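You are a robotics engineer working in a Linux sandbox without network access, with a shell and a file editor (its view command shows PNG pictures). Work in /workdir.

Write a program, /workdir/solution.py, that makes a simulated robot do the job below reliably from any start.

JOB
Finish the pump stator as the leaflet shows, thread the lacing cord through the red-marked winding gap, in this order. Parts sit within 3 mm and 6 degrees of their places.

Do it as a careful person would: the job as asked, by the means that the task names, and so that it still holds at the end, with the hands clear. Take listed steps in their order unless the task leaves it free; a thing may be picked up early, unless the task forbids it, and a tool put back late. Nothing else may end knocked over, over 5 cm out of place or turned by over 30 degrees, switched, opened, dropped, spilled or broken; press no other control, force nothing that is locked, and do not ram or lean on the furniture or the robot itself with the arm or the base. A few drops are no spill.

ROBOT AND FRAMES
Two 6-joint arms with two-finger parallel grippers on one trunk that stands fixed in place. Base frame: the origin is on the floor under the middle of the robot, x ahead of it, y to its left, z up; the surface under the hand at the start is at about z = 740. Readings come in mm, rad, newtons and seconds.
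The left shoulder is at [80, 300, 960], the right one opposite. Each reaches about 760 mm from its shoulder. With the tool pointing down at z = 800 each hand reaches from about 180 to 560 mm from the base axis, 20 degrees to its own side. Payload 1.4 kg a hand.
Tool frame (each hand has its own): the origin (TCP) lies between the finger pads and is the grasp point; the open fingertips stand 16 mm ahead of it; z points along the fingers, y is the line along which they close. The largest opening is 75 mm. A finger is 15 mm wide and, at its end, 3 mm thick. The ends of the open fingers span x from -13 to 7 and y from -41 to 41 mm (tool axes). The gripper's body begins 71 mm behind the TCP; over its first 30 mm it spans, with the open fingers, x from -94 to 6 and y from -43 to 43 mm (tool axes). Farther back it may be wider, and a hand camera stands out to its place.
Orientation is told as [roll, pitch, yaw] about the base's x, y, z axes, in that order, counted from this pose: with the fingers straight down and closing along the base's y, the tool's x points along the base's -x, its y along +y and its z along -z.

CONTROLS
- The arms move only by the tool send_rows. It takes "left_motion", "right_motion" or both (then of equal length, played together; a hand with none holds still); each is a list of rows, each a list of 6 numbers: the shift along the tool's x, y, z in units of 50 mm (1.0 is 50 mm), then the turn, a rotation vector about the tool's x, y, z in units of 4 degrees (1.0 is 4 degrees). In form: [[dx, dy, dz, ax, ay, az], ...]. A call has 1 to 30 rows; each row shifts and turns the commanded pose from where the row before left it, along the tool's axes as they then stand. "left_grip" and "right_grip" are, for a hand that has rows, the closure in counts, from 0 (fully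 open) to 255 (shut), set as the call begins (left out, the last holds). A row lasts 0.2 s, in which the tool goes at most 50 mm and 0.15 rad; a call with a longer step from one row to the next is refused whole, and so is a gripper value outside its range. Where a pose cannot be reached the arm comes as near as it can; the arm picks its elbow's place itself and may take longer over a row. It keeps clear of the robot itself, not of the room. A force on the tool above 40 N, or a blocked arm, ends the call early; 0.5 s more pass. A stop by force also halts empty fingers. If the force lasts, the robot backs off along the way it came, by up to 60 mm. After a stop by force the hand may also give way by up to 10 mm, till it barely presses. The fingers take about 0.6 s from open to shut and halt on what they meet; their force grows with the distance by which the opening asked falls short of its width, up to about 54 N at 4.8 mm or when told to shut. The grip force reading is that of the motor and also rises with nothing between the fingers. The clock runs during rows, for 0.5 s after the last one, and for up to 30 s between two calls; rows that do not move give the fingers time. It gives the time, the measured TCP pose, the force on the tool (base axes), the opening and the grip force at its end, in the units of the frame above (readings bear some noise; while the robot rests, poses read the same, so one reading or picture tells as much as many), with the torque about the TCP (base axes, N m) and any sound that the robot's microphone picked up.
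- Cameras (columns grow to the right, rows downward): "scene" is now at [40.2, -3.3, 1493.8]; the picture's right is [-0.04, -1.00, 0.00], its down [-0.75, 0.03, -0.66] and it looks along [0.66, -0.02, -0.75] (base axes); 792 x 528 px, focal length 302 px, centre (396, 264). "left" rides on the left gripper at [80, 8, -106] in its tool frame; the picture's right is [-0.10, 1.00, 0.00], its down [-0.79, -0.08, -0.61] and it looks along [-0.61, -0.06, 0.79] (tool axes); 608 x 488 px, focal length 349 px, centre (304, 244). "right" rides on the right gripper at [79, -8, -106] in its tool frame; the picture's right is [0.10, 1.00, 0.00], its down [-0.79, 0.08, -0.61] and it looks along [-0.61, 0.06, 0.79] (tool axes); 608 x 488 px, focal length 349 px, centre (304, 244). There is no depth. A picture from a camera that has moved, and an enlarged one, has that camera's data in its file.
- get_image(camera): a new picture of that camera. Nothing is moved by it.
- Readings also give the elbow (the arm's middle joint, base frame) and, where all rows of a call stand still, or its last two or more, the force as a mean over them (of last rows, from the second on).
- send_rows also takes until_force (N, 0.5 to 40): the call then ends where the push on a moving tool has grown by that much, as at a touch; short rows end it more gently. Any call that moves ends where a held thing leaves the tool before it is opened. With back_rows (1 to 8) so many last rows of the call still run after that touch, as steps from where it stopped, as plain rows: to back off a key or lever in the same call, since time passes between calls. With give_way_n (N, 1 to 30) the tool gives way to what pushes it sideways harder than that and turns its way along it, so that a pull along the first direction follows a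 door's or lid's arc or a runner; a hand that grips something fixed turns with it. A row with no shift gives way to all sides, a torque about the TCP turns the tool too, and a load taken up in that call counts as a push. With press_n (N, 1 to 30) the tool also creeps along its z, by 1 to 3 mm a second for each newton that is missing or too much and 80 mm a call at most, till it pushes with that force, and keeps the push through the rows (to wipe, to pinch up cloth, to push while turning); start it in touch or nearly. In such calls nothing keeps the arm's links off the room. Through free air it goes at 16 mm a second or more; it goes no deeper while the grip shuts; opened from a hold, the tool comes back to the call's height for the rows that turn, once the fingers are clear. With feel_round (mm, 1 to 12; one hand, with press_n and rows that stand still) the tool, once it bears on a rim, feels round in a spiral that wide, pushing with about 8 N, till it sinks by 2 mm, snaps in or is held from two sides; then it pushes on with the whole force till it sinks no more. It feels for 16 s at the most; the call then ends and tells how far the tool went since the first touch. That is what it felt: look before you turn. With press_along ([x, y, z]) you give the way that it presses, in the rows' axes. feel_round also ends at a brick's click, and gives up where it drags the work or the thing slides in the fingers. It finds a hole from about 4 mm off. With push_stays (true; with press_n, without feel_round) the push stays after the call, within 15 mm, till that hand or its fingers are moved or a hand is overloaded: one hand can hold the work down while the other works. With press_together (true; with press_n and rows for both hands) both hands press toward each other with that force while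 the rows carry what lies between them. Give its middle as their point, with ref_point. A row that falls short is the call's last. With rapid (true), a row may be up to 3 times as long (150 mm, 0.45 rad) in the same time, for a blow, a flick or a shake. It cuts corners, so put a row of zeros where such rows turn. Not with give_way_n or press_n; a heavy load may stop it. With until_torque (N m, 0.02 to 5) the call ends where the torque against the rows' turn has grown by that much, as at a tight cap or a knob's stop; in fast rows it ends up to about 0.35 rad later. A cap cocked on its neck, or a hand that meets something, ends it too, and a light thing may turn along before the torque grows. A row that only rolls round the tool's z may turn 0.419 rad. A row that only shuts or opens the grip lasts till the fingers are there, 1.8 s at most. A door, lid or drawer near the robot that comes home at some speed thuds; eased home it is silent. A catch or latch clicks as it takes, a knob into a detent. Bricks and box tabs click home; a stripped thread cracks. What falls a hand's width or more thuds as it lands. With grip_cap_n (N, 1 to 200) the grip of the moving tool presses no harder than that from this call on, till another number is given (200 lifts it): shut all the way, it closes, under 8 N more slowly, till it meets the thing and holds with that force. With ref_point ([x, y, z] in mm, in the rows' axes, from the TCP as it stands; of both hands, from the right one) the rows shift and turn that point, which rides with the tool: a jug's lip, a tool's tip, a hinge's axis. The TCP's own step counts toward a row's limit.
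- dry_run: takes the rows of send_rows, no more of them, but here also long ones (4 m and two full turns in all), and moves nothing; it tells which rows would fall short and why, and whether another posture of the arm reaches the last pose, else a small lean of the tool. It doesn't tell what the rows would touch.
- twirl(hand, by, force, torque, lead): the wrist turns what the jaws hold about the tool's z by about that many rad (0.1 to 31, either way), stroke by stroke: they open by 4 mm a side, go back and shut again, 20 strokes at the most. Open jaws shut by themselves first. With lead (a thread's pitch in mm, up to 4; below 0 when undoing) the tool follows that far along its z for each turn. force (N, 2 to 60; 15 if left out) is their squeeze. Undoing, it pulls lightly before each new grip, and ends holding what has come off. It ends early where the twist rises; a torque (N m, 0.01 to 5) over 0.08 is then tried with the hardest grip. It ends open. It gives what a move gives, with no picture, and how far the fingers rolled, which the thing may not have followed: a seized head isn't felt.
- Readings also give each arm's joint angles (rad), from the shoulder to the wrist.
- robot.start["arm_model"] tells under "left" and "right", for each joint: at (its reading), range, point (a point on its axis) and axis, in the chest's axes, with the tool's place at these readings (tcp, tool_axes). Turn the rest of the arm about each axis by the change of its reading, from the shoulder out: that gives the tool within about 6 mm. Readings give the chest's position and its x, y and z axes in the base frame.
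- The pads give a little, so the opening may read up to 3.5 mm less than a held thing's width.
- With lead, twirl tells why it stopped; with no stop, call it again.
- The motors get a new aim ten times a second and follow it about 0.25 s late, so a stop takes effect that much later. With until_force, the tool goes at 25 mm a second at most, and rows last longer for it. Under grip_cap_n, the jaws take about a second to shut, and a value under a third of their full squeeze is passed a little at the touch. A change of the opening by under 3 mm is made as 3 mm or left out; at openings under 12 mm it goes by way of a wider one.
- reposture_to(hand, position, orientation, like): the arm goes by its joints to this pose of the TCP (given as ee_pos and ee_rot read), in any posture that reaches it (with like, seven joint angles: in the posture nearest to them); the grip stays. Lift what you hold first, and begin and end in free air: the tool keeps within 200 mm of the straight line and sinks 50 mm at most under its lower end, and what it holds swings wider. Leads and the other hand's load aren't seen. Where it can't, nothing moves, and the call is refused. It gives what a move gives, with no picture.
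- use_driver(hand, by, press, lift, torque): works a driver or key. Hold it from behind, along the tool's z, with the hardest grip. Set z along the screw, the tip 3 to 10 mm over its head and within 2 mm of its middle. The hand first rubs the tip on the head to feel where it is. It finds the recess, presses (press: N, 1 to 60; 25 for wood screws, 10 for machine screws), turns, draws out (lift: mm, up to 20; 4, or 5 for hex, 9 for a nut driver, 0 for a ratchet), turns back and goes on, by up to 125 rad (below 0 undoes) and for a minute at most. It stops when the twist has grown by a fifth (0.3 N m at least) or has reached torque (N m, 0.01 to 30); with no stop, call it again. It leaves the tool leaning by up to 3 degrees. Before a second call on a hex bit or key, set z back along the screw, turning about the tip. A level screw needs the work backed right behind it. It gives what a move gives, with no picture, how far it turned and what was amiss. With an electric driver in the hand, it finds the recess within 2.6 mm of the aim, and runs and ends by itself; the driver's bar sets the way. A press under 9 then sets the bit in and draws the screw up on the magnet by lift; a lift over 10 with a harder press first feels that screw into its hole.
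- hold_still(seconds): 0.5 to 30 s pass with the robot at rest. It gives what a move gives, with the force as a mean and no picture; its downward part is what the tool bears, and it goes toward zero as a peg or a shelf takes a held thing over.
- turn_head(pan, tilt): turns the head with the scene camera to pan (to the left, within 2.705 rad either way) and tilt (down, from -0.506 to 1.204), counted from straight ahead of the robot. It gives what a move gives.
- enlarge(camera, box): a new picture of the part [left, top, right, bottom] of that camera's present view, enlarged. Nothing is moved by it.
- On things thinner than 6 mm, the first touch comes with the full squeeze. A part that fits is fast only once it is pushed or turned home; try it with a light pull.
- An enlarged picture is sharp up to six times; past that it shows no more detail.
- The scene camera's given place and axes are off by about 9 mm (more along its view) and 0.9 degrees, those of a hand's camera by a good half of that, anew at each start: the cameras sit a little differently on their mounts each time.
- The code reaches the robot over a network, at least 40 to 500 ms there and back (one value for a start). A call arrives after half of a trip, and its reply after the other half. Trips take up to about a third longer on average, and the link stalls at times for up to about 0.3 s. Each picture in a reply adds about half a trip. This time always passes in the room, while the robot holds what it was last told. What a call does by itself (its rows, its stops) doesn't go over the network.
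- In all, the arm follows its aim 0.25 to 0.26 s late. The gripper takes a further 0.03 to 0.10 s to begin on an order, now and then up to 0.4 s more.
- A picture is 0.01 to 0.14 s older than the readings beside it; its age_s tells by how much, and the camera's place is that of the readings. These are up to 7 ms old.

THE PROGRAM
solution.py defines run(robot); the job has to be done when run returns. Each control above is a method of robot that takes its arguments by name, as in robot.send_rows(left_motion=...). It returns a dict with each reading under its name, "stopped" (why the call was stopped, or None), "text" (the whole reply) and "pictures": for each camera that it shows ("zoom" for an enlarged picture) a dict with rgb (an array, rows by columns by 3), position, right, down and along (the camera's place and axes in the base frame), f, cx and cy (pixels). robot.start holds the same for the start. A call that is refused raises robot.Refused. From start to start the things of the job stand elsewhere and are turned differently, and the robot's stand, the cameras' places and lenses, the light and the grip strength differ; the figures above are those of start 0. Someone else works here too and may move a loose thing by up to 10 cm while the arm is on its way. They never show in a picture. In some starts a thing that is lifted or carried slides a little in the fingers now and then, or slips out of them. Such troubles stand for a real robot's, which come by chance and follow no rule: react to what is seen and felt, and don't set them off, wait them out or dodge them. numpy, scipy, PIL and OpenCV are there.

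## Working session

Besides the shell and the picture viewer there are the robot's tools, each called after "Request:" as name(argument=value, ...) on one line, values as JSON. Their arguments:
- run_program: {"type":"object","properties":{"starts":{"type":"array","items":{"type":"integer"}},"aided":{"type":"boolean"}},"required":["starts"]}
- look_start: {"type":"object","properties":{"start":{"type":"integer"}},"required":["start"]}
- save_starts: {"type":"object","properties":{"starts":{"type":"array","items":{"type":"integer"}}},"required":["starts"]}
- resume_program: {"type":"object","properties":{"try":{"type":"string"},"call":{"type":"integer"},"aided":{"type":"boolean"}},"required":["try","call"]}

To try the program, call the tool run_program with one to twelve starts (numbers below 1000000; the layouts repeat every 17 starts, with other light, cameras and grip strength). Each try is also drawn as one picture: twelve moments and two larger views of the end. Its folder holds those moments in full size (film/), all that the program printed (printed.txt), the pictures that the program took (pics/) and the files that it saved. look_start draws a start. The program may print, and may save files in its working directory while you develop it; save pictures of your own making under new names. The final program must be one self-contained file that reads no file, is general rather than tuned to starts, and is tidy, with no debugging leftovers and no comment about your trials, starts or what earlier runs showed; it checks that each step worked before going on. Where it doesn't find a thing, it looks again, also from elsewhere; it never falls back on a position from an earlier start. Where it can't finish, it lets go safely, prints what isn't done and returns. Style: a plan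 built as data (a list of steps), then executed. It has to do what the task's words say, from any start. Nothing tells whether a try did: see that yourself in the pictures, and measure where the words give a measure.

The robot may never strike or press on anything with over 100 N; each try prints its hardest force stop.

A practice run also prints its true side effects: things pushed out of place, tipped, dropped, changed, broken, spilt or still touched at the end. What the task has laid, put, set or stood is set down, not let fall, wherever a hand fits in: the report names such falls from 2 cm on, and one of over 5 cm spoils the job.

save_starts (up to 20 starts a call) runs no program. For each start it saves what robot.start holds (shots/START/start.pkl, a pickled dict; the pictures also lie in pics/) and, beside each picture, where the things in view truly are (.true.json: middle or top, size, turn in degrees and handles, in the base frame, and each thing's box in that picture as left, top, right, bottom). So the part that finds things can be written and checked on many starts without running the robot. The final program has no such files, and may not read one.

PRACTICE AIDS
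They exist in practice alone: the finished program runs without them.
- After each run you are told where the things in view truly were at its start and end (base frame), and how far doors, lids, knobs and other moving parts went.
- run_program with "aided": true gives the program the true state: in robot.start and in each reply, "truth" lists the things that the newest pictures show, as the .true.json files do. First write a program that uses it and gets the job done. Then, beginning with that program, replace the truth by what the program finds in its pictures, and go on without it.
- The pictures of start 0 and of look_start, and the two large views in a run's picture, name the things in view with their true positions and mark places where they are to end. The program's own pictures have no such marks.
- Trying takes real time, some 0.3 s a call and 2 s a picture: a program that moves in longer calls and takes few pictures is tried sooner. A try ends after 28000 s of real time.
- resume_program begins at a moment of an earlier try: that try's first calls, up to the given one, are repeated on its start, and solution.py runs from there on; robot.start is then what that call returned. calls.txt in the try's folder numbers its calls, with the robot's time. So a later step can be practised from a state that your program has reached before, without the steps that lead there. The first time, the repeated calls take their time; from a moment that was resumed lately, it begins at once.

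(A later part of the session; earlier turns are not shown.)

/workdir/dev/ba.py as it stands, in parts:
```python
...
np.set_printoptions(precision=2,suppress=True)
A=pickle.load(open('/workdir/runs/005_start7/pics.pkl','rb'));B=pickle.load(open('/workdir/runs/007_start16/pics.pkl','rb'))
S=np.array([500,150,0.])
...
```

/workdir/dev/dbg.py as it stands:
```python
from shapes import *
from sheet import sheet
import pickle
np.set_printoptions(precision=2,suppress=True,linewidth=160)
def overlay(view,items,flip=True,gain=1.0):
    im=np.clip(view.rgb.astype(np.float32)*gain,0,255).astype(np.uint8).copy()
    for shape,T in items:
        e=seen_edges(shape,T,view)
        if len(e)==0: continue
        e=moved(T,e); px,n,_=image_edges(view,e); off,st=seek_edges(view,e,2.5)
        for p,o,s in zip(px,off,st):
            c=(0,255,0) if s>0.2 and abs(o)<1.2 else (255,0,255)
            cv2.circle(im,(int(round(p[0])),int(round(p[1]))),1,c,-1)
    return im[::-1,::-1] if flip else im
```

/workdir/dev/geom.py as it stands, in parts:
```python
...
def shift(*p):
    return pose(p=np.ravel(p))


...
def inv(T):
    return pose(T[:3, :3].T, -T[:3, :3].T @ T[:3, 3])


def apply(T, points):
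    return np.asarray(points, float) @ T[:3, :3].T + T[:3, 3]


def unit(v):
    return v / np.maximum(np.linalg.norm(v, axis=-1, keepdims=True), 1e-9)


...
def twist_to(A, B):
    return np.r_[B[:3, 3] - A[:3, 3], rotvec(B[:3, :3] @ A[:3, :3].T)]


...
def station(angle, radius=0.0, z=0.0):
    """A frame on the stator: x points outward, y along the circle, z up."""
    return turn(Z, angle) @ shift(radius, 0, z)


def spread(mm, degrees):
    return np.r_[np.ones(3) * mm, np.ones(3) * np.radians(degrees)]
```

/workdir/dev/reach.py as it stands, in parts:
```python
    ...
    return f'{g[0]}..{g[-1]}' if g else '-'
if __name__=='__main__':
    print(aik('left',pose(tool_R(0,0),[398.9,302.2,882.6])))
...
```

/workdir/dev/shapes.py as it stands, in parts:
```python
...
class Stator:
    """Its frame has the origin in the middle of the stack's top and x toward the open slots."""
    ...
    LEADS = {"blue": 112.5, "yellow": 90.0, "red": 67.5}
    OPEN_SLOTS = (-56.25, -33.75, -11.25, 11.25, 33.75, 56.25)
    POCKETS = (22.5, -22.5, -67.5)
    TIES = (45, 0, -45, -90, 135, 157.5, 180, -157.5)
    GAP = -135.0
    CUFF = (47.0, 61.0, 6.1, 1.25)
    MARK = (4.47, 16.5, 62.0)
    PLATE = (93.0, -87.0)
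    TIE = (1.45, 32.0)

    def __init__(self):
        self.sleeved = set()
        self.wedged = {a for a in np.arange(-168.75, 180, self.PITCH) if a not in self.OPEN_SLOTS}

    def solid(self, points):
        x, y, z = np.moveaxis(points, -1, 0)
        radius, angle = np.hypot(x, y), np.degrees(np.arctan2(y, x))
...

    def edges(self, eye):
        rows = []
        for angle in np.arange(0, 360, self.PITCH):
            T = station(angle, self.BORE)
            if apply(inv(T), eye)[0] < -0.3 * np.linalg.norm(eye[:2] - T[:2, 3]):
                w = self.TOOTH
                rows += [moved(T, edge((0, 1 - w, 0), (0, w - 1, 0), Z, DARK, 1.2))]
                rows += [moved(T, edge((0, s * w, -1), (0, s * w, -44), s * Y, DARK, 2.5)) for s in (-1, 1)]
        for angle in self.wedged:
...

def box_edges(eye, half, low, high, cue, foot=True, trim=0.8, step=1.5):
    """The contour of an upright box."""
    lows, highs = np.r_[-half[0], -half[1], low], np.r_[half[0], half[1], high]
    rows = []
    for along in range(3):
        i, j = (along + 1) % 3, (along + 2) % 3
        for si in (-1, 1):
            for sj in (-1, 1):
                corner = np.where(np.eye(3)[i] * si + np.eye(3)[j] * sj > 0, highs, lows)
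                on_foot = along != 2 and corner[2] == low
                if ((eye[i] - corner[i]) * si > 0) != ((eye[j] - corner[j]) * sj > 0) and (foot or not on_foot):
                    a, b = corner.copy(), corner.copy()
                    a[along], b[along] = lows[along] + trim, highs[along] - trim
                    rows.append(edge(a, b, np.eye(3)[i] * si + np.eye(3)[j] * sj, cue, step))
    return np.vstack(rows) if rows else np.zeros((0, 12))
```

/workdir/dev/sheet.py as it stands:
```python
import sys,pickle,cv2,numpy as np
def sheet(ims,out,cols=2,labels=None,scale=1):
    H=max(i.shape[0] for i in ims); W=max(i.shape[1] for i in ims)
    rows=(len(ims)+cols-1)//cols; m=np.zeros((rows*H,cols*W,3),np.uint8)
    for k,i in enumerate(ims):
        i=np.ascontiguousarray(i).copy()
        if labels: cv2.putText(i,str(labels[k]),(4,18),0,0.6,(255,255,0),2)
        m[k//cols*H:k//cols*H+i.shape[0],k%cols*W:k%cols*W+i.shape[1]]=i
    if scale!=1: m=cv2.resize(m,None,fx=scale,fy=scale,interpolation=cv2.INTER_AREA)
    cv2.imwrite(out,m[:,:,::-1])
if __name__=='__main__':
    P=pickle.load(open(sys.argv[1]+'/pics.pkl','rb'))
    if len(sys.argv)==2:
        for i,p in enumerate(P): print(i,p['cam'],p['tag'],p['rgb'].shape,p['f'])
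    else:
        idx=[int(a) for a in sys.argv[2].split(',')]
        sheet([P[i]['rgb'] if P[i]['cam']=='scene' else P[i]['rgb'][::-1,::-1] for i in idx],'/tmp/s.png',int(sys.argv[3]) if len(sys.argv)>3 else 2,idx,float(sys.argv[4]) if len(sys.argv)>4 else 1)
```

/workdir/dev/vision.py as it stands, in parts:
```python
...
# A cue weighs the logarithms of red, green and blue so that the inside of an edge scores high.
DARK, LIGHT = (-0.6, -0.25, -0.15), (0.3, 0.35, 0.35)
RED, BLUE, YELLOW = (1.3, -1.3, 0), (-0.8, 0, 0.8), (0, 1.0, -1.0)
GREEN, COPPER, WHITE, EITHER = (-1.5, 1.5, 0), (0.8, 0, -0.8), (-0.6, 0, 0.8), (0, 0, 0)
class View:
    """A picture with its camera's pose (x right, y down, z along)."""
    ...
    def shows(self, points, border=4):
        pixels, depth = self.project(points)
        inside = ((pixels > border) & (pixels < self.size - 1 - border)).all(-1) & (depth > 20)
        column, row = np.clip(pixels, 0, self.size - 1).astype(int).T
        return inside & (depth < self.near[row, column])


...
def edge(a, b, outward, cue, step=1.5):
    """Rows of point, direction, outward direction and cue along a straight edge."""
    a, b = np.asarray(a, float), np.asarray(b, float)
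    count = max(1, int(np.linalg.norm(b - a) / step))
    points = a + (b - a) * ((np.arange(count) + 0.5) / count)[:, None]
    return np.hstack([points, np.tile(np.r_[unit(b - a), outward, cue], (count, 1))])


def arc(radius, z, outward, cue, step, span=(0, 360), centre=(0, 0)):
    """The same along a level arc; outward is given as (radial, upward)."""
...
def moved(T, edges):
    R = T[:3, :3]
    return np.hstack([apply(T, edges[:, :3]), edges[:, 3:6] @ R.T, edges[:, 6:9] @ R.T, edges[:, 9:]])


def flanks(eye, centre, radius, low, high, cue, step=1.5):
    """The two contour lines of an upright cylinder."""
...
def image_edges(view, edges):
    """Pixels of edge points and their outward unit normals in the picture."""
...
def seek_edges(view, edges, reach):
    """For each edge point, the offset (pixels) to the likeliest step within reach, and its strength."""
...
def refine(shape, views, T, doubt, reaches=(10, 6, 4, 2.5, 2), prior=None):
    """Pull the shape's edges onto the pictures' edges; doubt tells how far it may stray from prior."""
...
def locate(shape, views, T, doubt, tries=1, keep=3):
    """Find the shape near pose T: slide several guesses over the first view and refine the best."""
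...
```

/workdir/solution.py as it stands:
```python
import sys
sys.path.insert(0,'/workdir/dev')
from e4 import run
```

View /tmp/s.png

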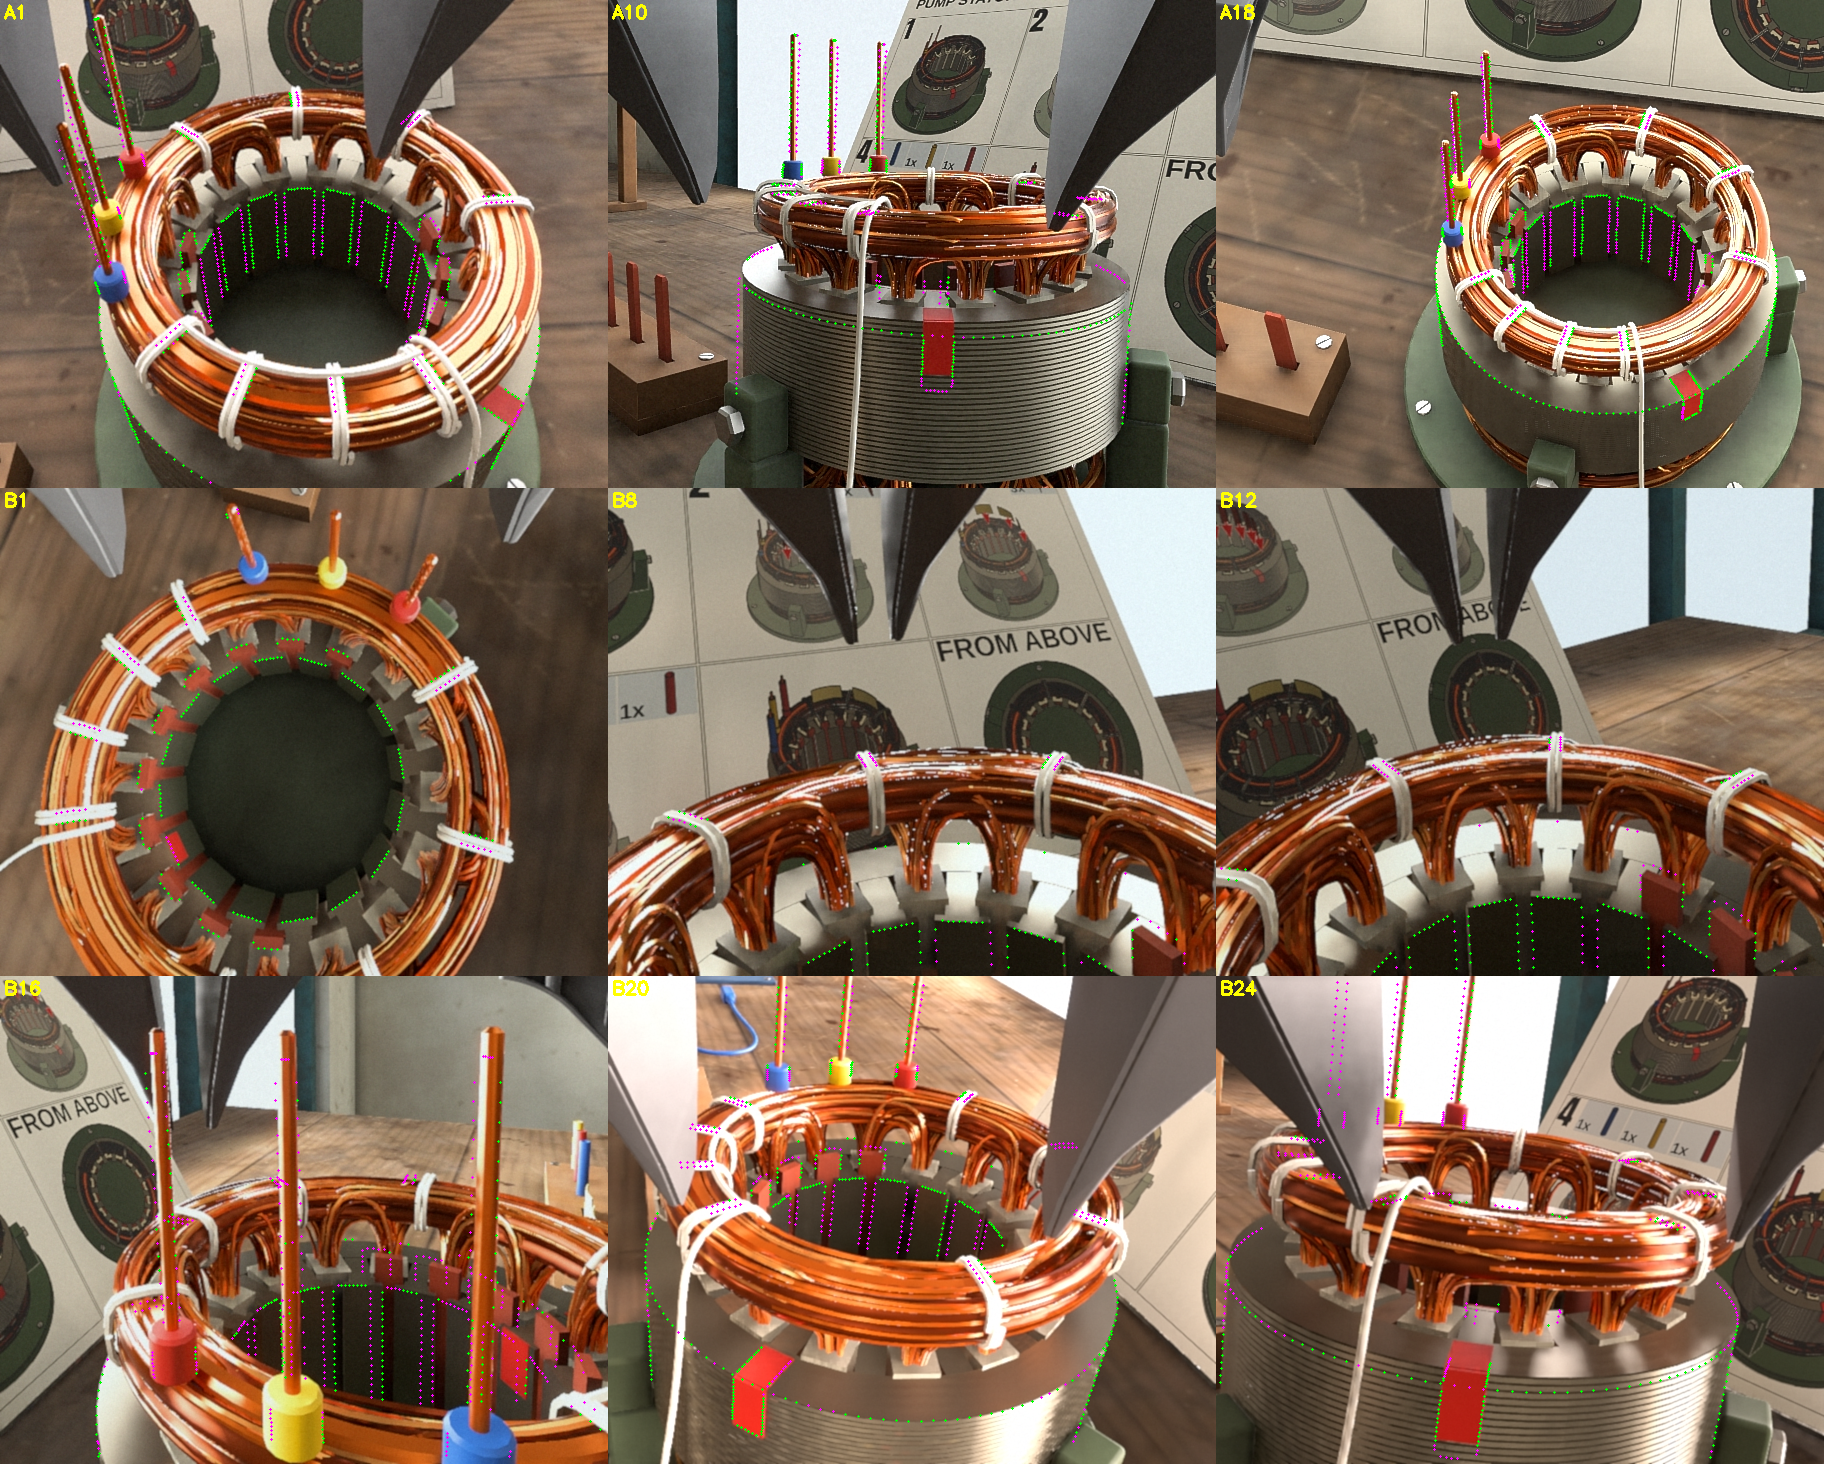

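```bash
cd /workdir/dev
python3 - <<'EOF'
import re
s=open('shapes.py').read()
a=s.index('    def edges(self, eye):'); b=s.index('def box_edges')
new='''    def features(self, eye):
        def facing(T, sign):
            return sign * apply(inv(T), eye)[0] > 0.3 * np.linalg.norm(eye[:2] - T[:2, 3])

        for angle in np.arange(0, 360, self.PITCH):
            T, w = station(angle, self.BORE), self.TOOTH
            if facing(T, -1):
                yield "tooth top", moved(T, edge((0, 1 - w, 0), (0, w - 1, 0), Z, DARK, 1.2))
                for side in (-1, 1):
                    yield "tooth side", moved(T, edge((0, side * w, -1), (0, side * w, -25), side * Y, DIM, 2))
        for angle in self.wedged:
            T = station(angle, self.SLOT)
            yield "wedge", moved(T, box_edges(apply(inv(T), eye), (1.5, 4.5), 2, self.WEDGE_TOP, RED, foot=False))
        for colour, angle in self.LEADS.items():
            centre = station(angle, self.LEAD)[:3, 3]
            cue = {"blue": BLUE, "yellow": (-1.0, 1.4, -0.3), "red": (0.4, -1.4, 1.0)}[colour]
            yield "collar", flanks(eye, centre, self.COLLAR, self.COLLAR_TOP - 7, self.COLLAR_TOP - 1, cue, 0.7)
            if colour not in self.sleeved:
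                yield "lead", flanks(eye, centre, self.WIRE, self.COLLAR_TOP + 3, self.LEAD_TOP - 2, EITHER, 2.5)
                away = unit(np.r_[centre[:2] - eye[:2], 0]) * np.sign(eye[2] - self.LEAD_TOP)
                top, across = centre + Z * self.LEAD_TOP + away * 0.8, np.cross(Z, away) * 0.5
                yield "lead top", edge(top - across, top + across, Z + away, EITHER, 0.2)
        half, drop, start = self.MARK
        for radius, sign in ((self.OUTSIDE + 0.1, 1), (self.BORE - 0.1, -1)):
            T = station(self.GAP, radius)
            if facing(T, sign):
                for side in (-1, 1):
                    yield f"mark{sign}", moved(T, edge((0, side * half, -1), (0, side * half, 1 - drop), side * Y, RED, 1))
                yield f"mark foot{sign}", moved(T, edge((0, 1 - half, -drop), (0, half - 1, -drop), -Z, RED, 0.4))
        if eye[2] > 15:
            T = station(self.GAP)
            yield "mark end", moved(T, edge((start, 1 - half, 0), (start, half - 1, 0), -X, RED, 0.6))
            for side in (-1, 1):
                yield "mark top", moved(T, edge((start + 1, side * half, 0), (74, side * half, 0), side * Y, RED, 1))
            rim = arc(self.OUTSIDE, 0, (1, 0), EITHER, 3)
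            yield "rim", rim[(unit(eye - rim[:, :3]) * rim[:, 6:9]).sum(1) < 0]
        for angle in self.TIES:
            T = station(angle)
            half, inner, outer, top = self.TIE
            sight = unit(apply(inv(T), eye) - (60, 0, top))
            for side in (-1, 1):
                if sight[2] > 0.3 and abs(sight[1]) < 1.2 * sight[2]:
                    yield f"tie top {angle} {side}", moved(T, edge((56, side * half, top), (64, side * half, top), side * Y, WHITE, 1.2))
                for radius, sign in ((inner, -1), (outer, 1)):
                    if sign * sight[0] > 0.6:
                        yield f"tie{sign} {angle} {side}", moved(T, edge((radius, side * half, 20), (radius, side * half, 27), side * Y, WHITE, 1.2))
        if np.hypot(*eye[:2]) > self.OUTSIDE + 5:
            yield "stack", flanks(eye, np.zeros(3), self.OUTSIDE, -25, -1, EITHER, 1.5)

    def edges(self, eye):
        return self.unhidden(np.vstack([rows for _, rows in self.features(eye)]), eye)

    def unhidden(self, rows, eye):
        rays = unit(eye - rows[:, :3])
        endwise = np.abs((rays * rows[:, 3:6]).sum(1)) > 0.94
        return rows[~self.hides(rows[:, :3], eye) & ~endwise]

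    def hides(self, points, eye):
        steps = np.r_[np.arange(2, 30, 1.0), np.arange(30, 170, 3.0)]
        span = np.linalg.norm(eye - points, axis=1)
        inside = self.solid(points[:, None] + unit(eye - points)[:, None] * steps[:, None])
        return (inside & (steps < span[:, None])).any(1)


'''
s=s[:a]+new+s[b:]
s=s.replace("TIE = (1.45, 32.0)","TIE = (1.8, 49.0, 71.0, 32.0)")
open('shapes.py','w').write(s)
s=open('vision.py').read()
s=s.replace("DARK, LIGHT = (-0.6, -0.25, -0.15), (0.3, 0.35, 0.35)","DARK, DIM = (-0.6, -0.25, -0.15), (-1.6, -0.2, -0.2)")
open('vision.py','w').write(s)
EOF
cat > resid.py <<'EOF'
from dbg import *
import collections,sys
def report(st,items):
    acc=collections.defaultdict(list)
    for v,T in items:
        eye=apply(inv(T),v.T[:3,3])
        for name,rows in st.features(eye):
            if len(rows)==0: continue
            rows=st.unhidden(rows,eye)
            if len(rows)==0: continue
            rows=moved(T,rows); rows=rows[v.shows(rows[:,:3])]
            if len(rows)==0: continue
            d=image_edges(v,rows)[2]; off,s=seek_edges(v,rows,max(3,0.9*v.f/d.mean()))
            acc[name]+=list(zip(off*d/v.f,s))
    for k in sorted(acc):
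        a=np.array(acc[k]); g=a[a[:,1]>0.25,0]
        if len(g)>3: print(f'{k:20s} n={len(a):4d} strong={len(g)/len(a):.2f} q={np.percentile(g,[25,50,75])}')
if __name__=='__main__':
    A=pickle.load(open('/workdir/runs/005_start7/pics.pkl','rb'));B=pickle.load(open('/workdir/runs/007_start16/pics.pkl','rb'))
    S=shift(500,150,835); st=Stator(); items=[]; ims=[]
    for nm,base,others in [('A1',A[1],A[2:6]),('A10',A[10],[A[11]]),('A18',A[18],[]),('B1',B[1],B[2:7]),('B8',B[8],B[9:11]),('B12',B[12],B[13:15]),('B16',B[16],B[17:19]),('B20',B[20],B[21:23]),('B24',B[24],B[25:27])]:
        v=View(base); d=spread(10,2.5) if base['cam']!='scene' else spread(12,0.8)
        f=locate(st,[v],S,d,tries=20,keep=4)
        vs=[v]+[View(p) for p in others]
        f2=refine(st,vs,f.T,d,(6,4,3,2.5),S)
        print(nm,round(f.share,2),f.count,twist_to(S,f.T)[:3],np.degrees(twist_to(S,f.T)[3:]),'| all',round(f2.share,2),twist_to(f.T,f2.T)*[1,1,1,57,57,57])
        items+=[(w,f2.T) for w in vs]
        ims.append(overlay(v,[(st,f.T)],base['cam']!='scene')[:488,:608])
    report(st,items); sheet([ims[i] for i in(1,6,8)],'/tmp/s.png',3)
EOF
./py resid.py
```

```text
A1 0.58 397 [-0.87 -1.95  0.62] [ 2.56 -0.39 -3.52] | all 0.63 [ 0.13  0.01  0.27 -0.11  0.36  0.4 ]
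A10 0.59 211 [ 10.36  -2.1  -15.64] [-2.19 -1.49  0.94] | all 0.56 [ 0.52  0.75 -0.63 -0.19  0.33  0.14]
A18 0.68 463 [-9.27 -0.07 13.5 ] [ 0.76 -0.32  0.34] | all 0.69 [-0.    0.01 -0.01 -0.02 -0.02 -0.03]
B1 0.85 244 [-6.62 -4.35  2.91] [ 0.96 -1.38 -1.68] | all 0.85 [ 0.01  0.    0.2   0.06 -0.13 -0.11]
B8 0.59 87 [-5.41 -3.4   6.69] [ 0.71 -2.24 -0.71] | all 0.69 [ 0.72 -0.54 -0.53  0.26 -0.2   0.3 ]
B12 0.67 143 [-0.89 -2.42  5.65] [-0.06 -2.43 -0.88] | all 0.68 [ 0.09 -0.09  0.1   0.18 -0.    0.01]
B16 0.44 230 [-1.23 -2.2   4.88] [ 0.43 -2.63  0.19] | all 0.42 [ 0.01 -0.1   0.01  0.06  0.01  0.04]
B20 0.61 320 [-9.99 -3.1   0.21] [1.82 3.13 3.06] | all 0.61 [-0.1  -0.08  0.12  0.14  0.15  0.1 ]
B24 0.59 187 [-7.32  0.37 -6.03] [0.42 2.59 3.97] | all 0.62 [-0.06 -0.05 -0.1   0.07 -0.04 -0.  ]
collar               n= 383 strong=0.66 q=[0.06 0.27 0.55]
lead                 n= 674 strong=0.84 q=[-0.33 -0.16 -0.03]
lead top             n=  77 strong=0.82 q=[-0.2  -0.06  0.04]
mark end             n=  77 strong=1.00 q=[-0.08 -0.03 -0.  ]
mark foot-1          n=  55 strong=1.00 q=[0.08 0.1  0.26]
mark foot1           n=  68 strong=0.79 q=[-0.25 -0.07 -0.03]
mark top             n= 160 strong=1.00 q=[0.04 0.08 0.3 ]
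mark-1               n=  28 strong=1.00 q=[0.05 0.14 0.22]
mark1                n= 121 strong=0.95 q=[0.01 0.1  0.27]
rim                  n= 175 strong=0.90 q=[-0.06  0.01  0.09]
stack                n= 172 strong=0.97 q=[-0.08  0.02  0.15]
tie top -157.5 -1    n=  24 strong=0.79 q=[0.27 0.41 0.69]
tie top -157.5 1     n=  24 strong=1.00 q=[-0.57 -0.18  0.09]
tie top -45 -1       n=  43 strong=0.86 q=[0.52 0.63 0.75]
tie top -45 1        n=  46 strong=0.67 q=[-0.23 -0.15  0.1 ]
tie top -90 -1       n=  31 strong=0.87 q=[0.09 0.29 0.75]
tie top -90 1        n=  32 strong=0.97 q=[-0.18 -0.07  0.08]
tie top 0 -1         n=  65 strong=0.98 q=[0.4  0.5  0.58]
tie top 0 1          n=  64 strong=1.00 q=[0.03 0.23 0.38]
tie top 135 -1       n=  21 strong=1.00 q=[0.52 0.64 0.71]
tie top 135 1        n=  18 strong=1.00 q=[0.02 0.1  0.25]
tie top 157.5 -1     n=  18 strong=0.94 q=[0.64 0.75 0.89]
tie top 157.5 1      n=  18 strong=1.00 q=[-0.11 -0.06  0.05]
tie top 180 -1       n=  18 strong=0.72 q=[0.49 0.75 0.92]
tie top 180 1        n=  23 strong=1.00 q=[-0.38 -0.17  0.04]
tie top 45 -1        n=  44 strong=0.82 q=[0.47 0.65 0.73]
tie top 45 1         n=  42 strong=1.00 q=[-0.14 -0.02  0.35]
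tie-1 -45 -1         n=  44 strong=0.70 q=[0.   0.13 0.28]
tie-1 -45 1          n=  44 strong=0.89 q=[-0.27  0.09  0.45]
tie-1 -90 -1         n=  10 strong=0.50 q=[0.89 0.9  0.92]
tie-1 -90 1          n=  15 strong=1.00 q=[-0.57 -0.48 -0.05]
tie-1 0 -1           n=  60 strong=0.82 q=[-0.48 -0.23 -0.01]
tie-1 0 1            n=  67 strong=0.75 q=[-0.51  0.35  0.65]
tie-1 45 -1          n=  55 strong=0.87 q=[-0.11  0.15  0.31]
tie-1 45 1           n=  55 strong=0.78 q=[0.18 0.44 0.57]
tie1 -157.5 -1       n=  15 strong=1.00 q=[-0.56 -0.22 -0.12]
tie1 -157.5 1        n=  15 strong=0.67 q=[-0.15  0.5   0.54]
tie1 -90 -1          n=   5 strong=0.80 q=[-0.3   0.29  0.88]
tooth side           n=1531 strong=0.76 q=[-0.14 -0.02  0.08]
tooth top            n= 990 strong=0.96 q=[-0.04 -0.    0.03]
wedge                n= 484 strong=0.83 q=[-0.24 -0.06  0.15]
```

```bash
cd /workdir; ls; ls dev runs; wc -l dev/*.py
```

```text
dev
pics
runs
shots
solution.py
start0
dev:
__pycache__
ba.py
dbg.py
e1.py
e2.py
e3.py
e4.py
geom.py
kin.py
py
reach.py
resid.py
shapes.py
sheet.py
vision.py
xl.py

runs:
002_start0
003_start7
004_start7
005_start7
006_start0
007_start16
   41 dev/ba.py
   14 dev/dbg.py
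   19 dev/e1.py
   23 dev/e2.py
   23 dev/e3.py
   26 dev/e4.py
   71 dev/geom.py
   40 dev/kin.py
   37 dev/reach.py
   29 dev/resid.py
  122 dev/shapes.py
   17 dev/sheet.py
  220 dev/vision.py
   56 dev/xl.py
  738 total
```

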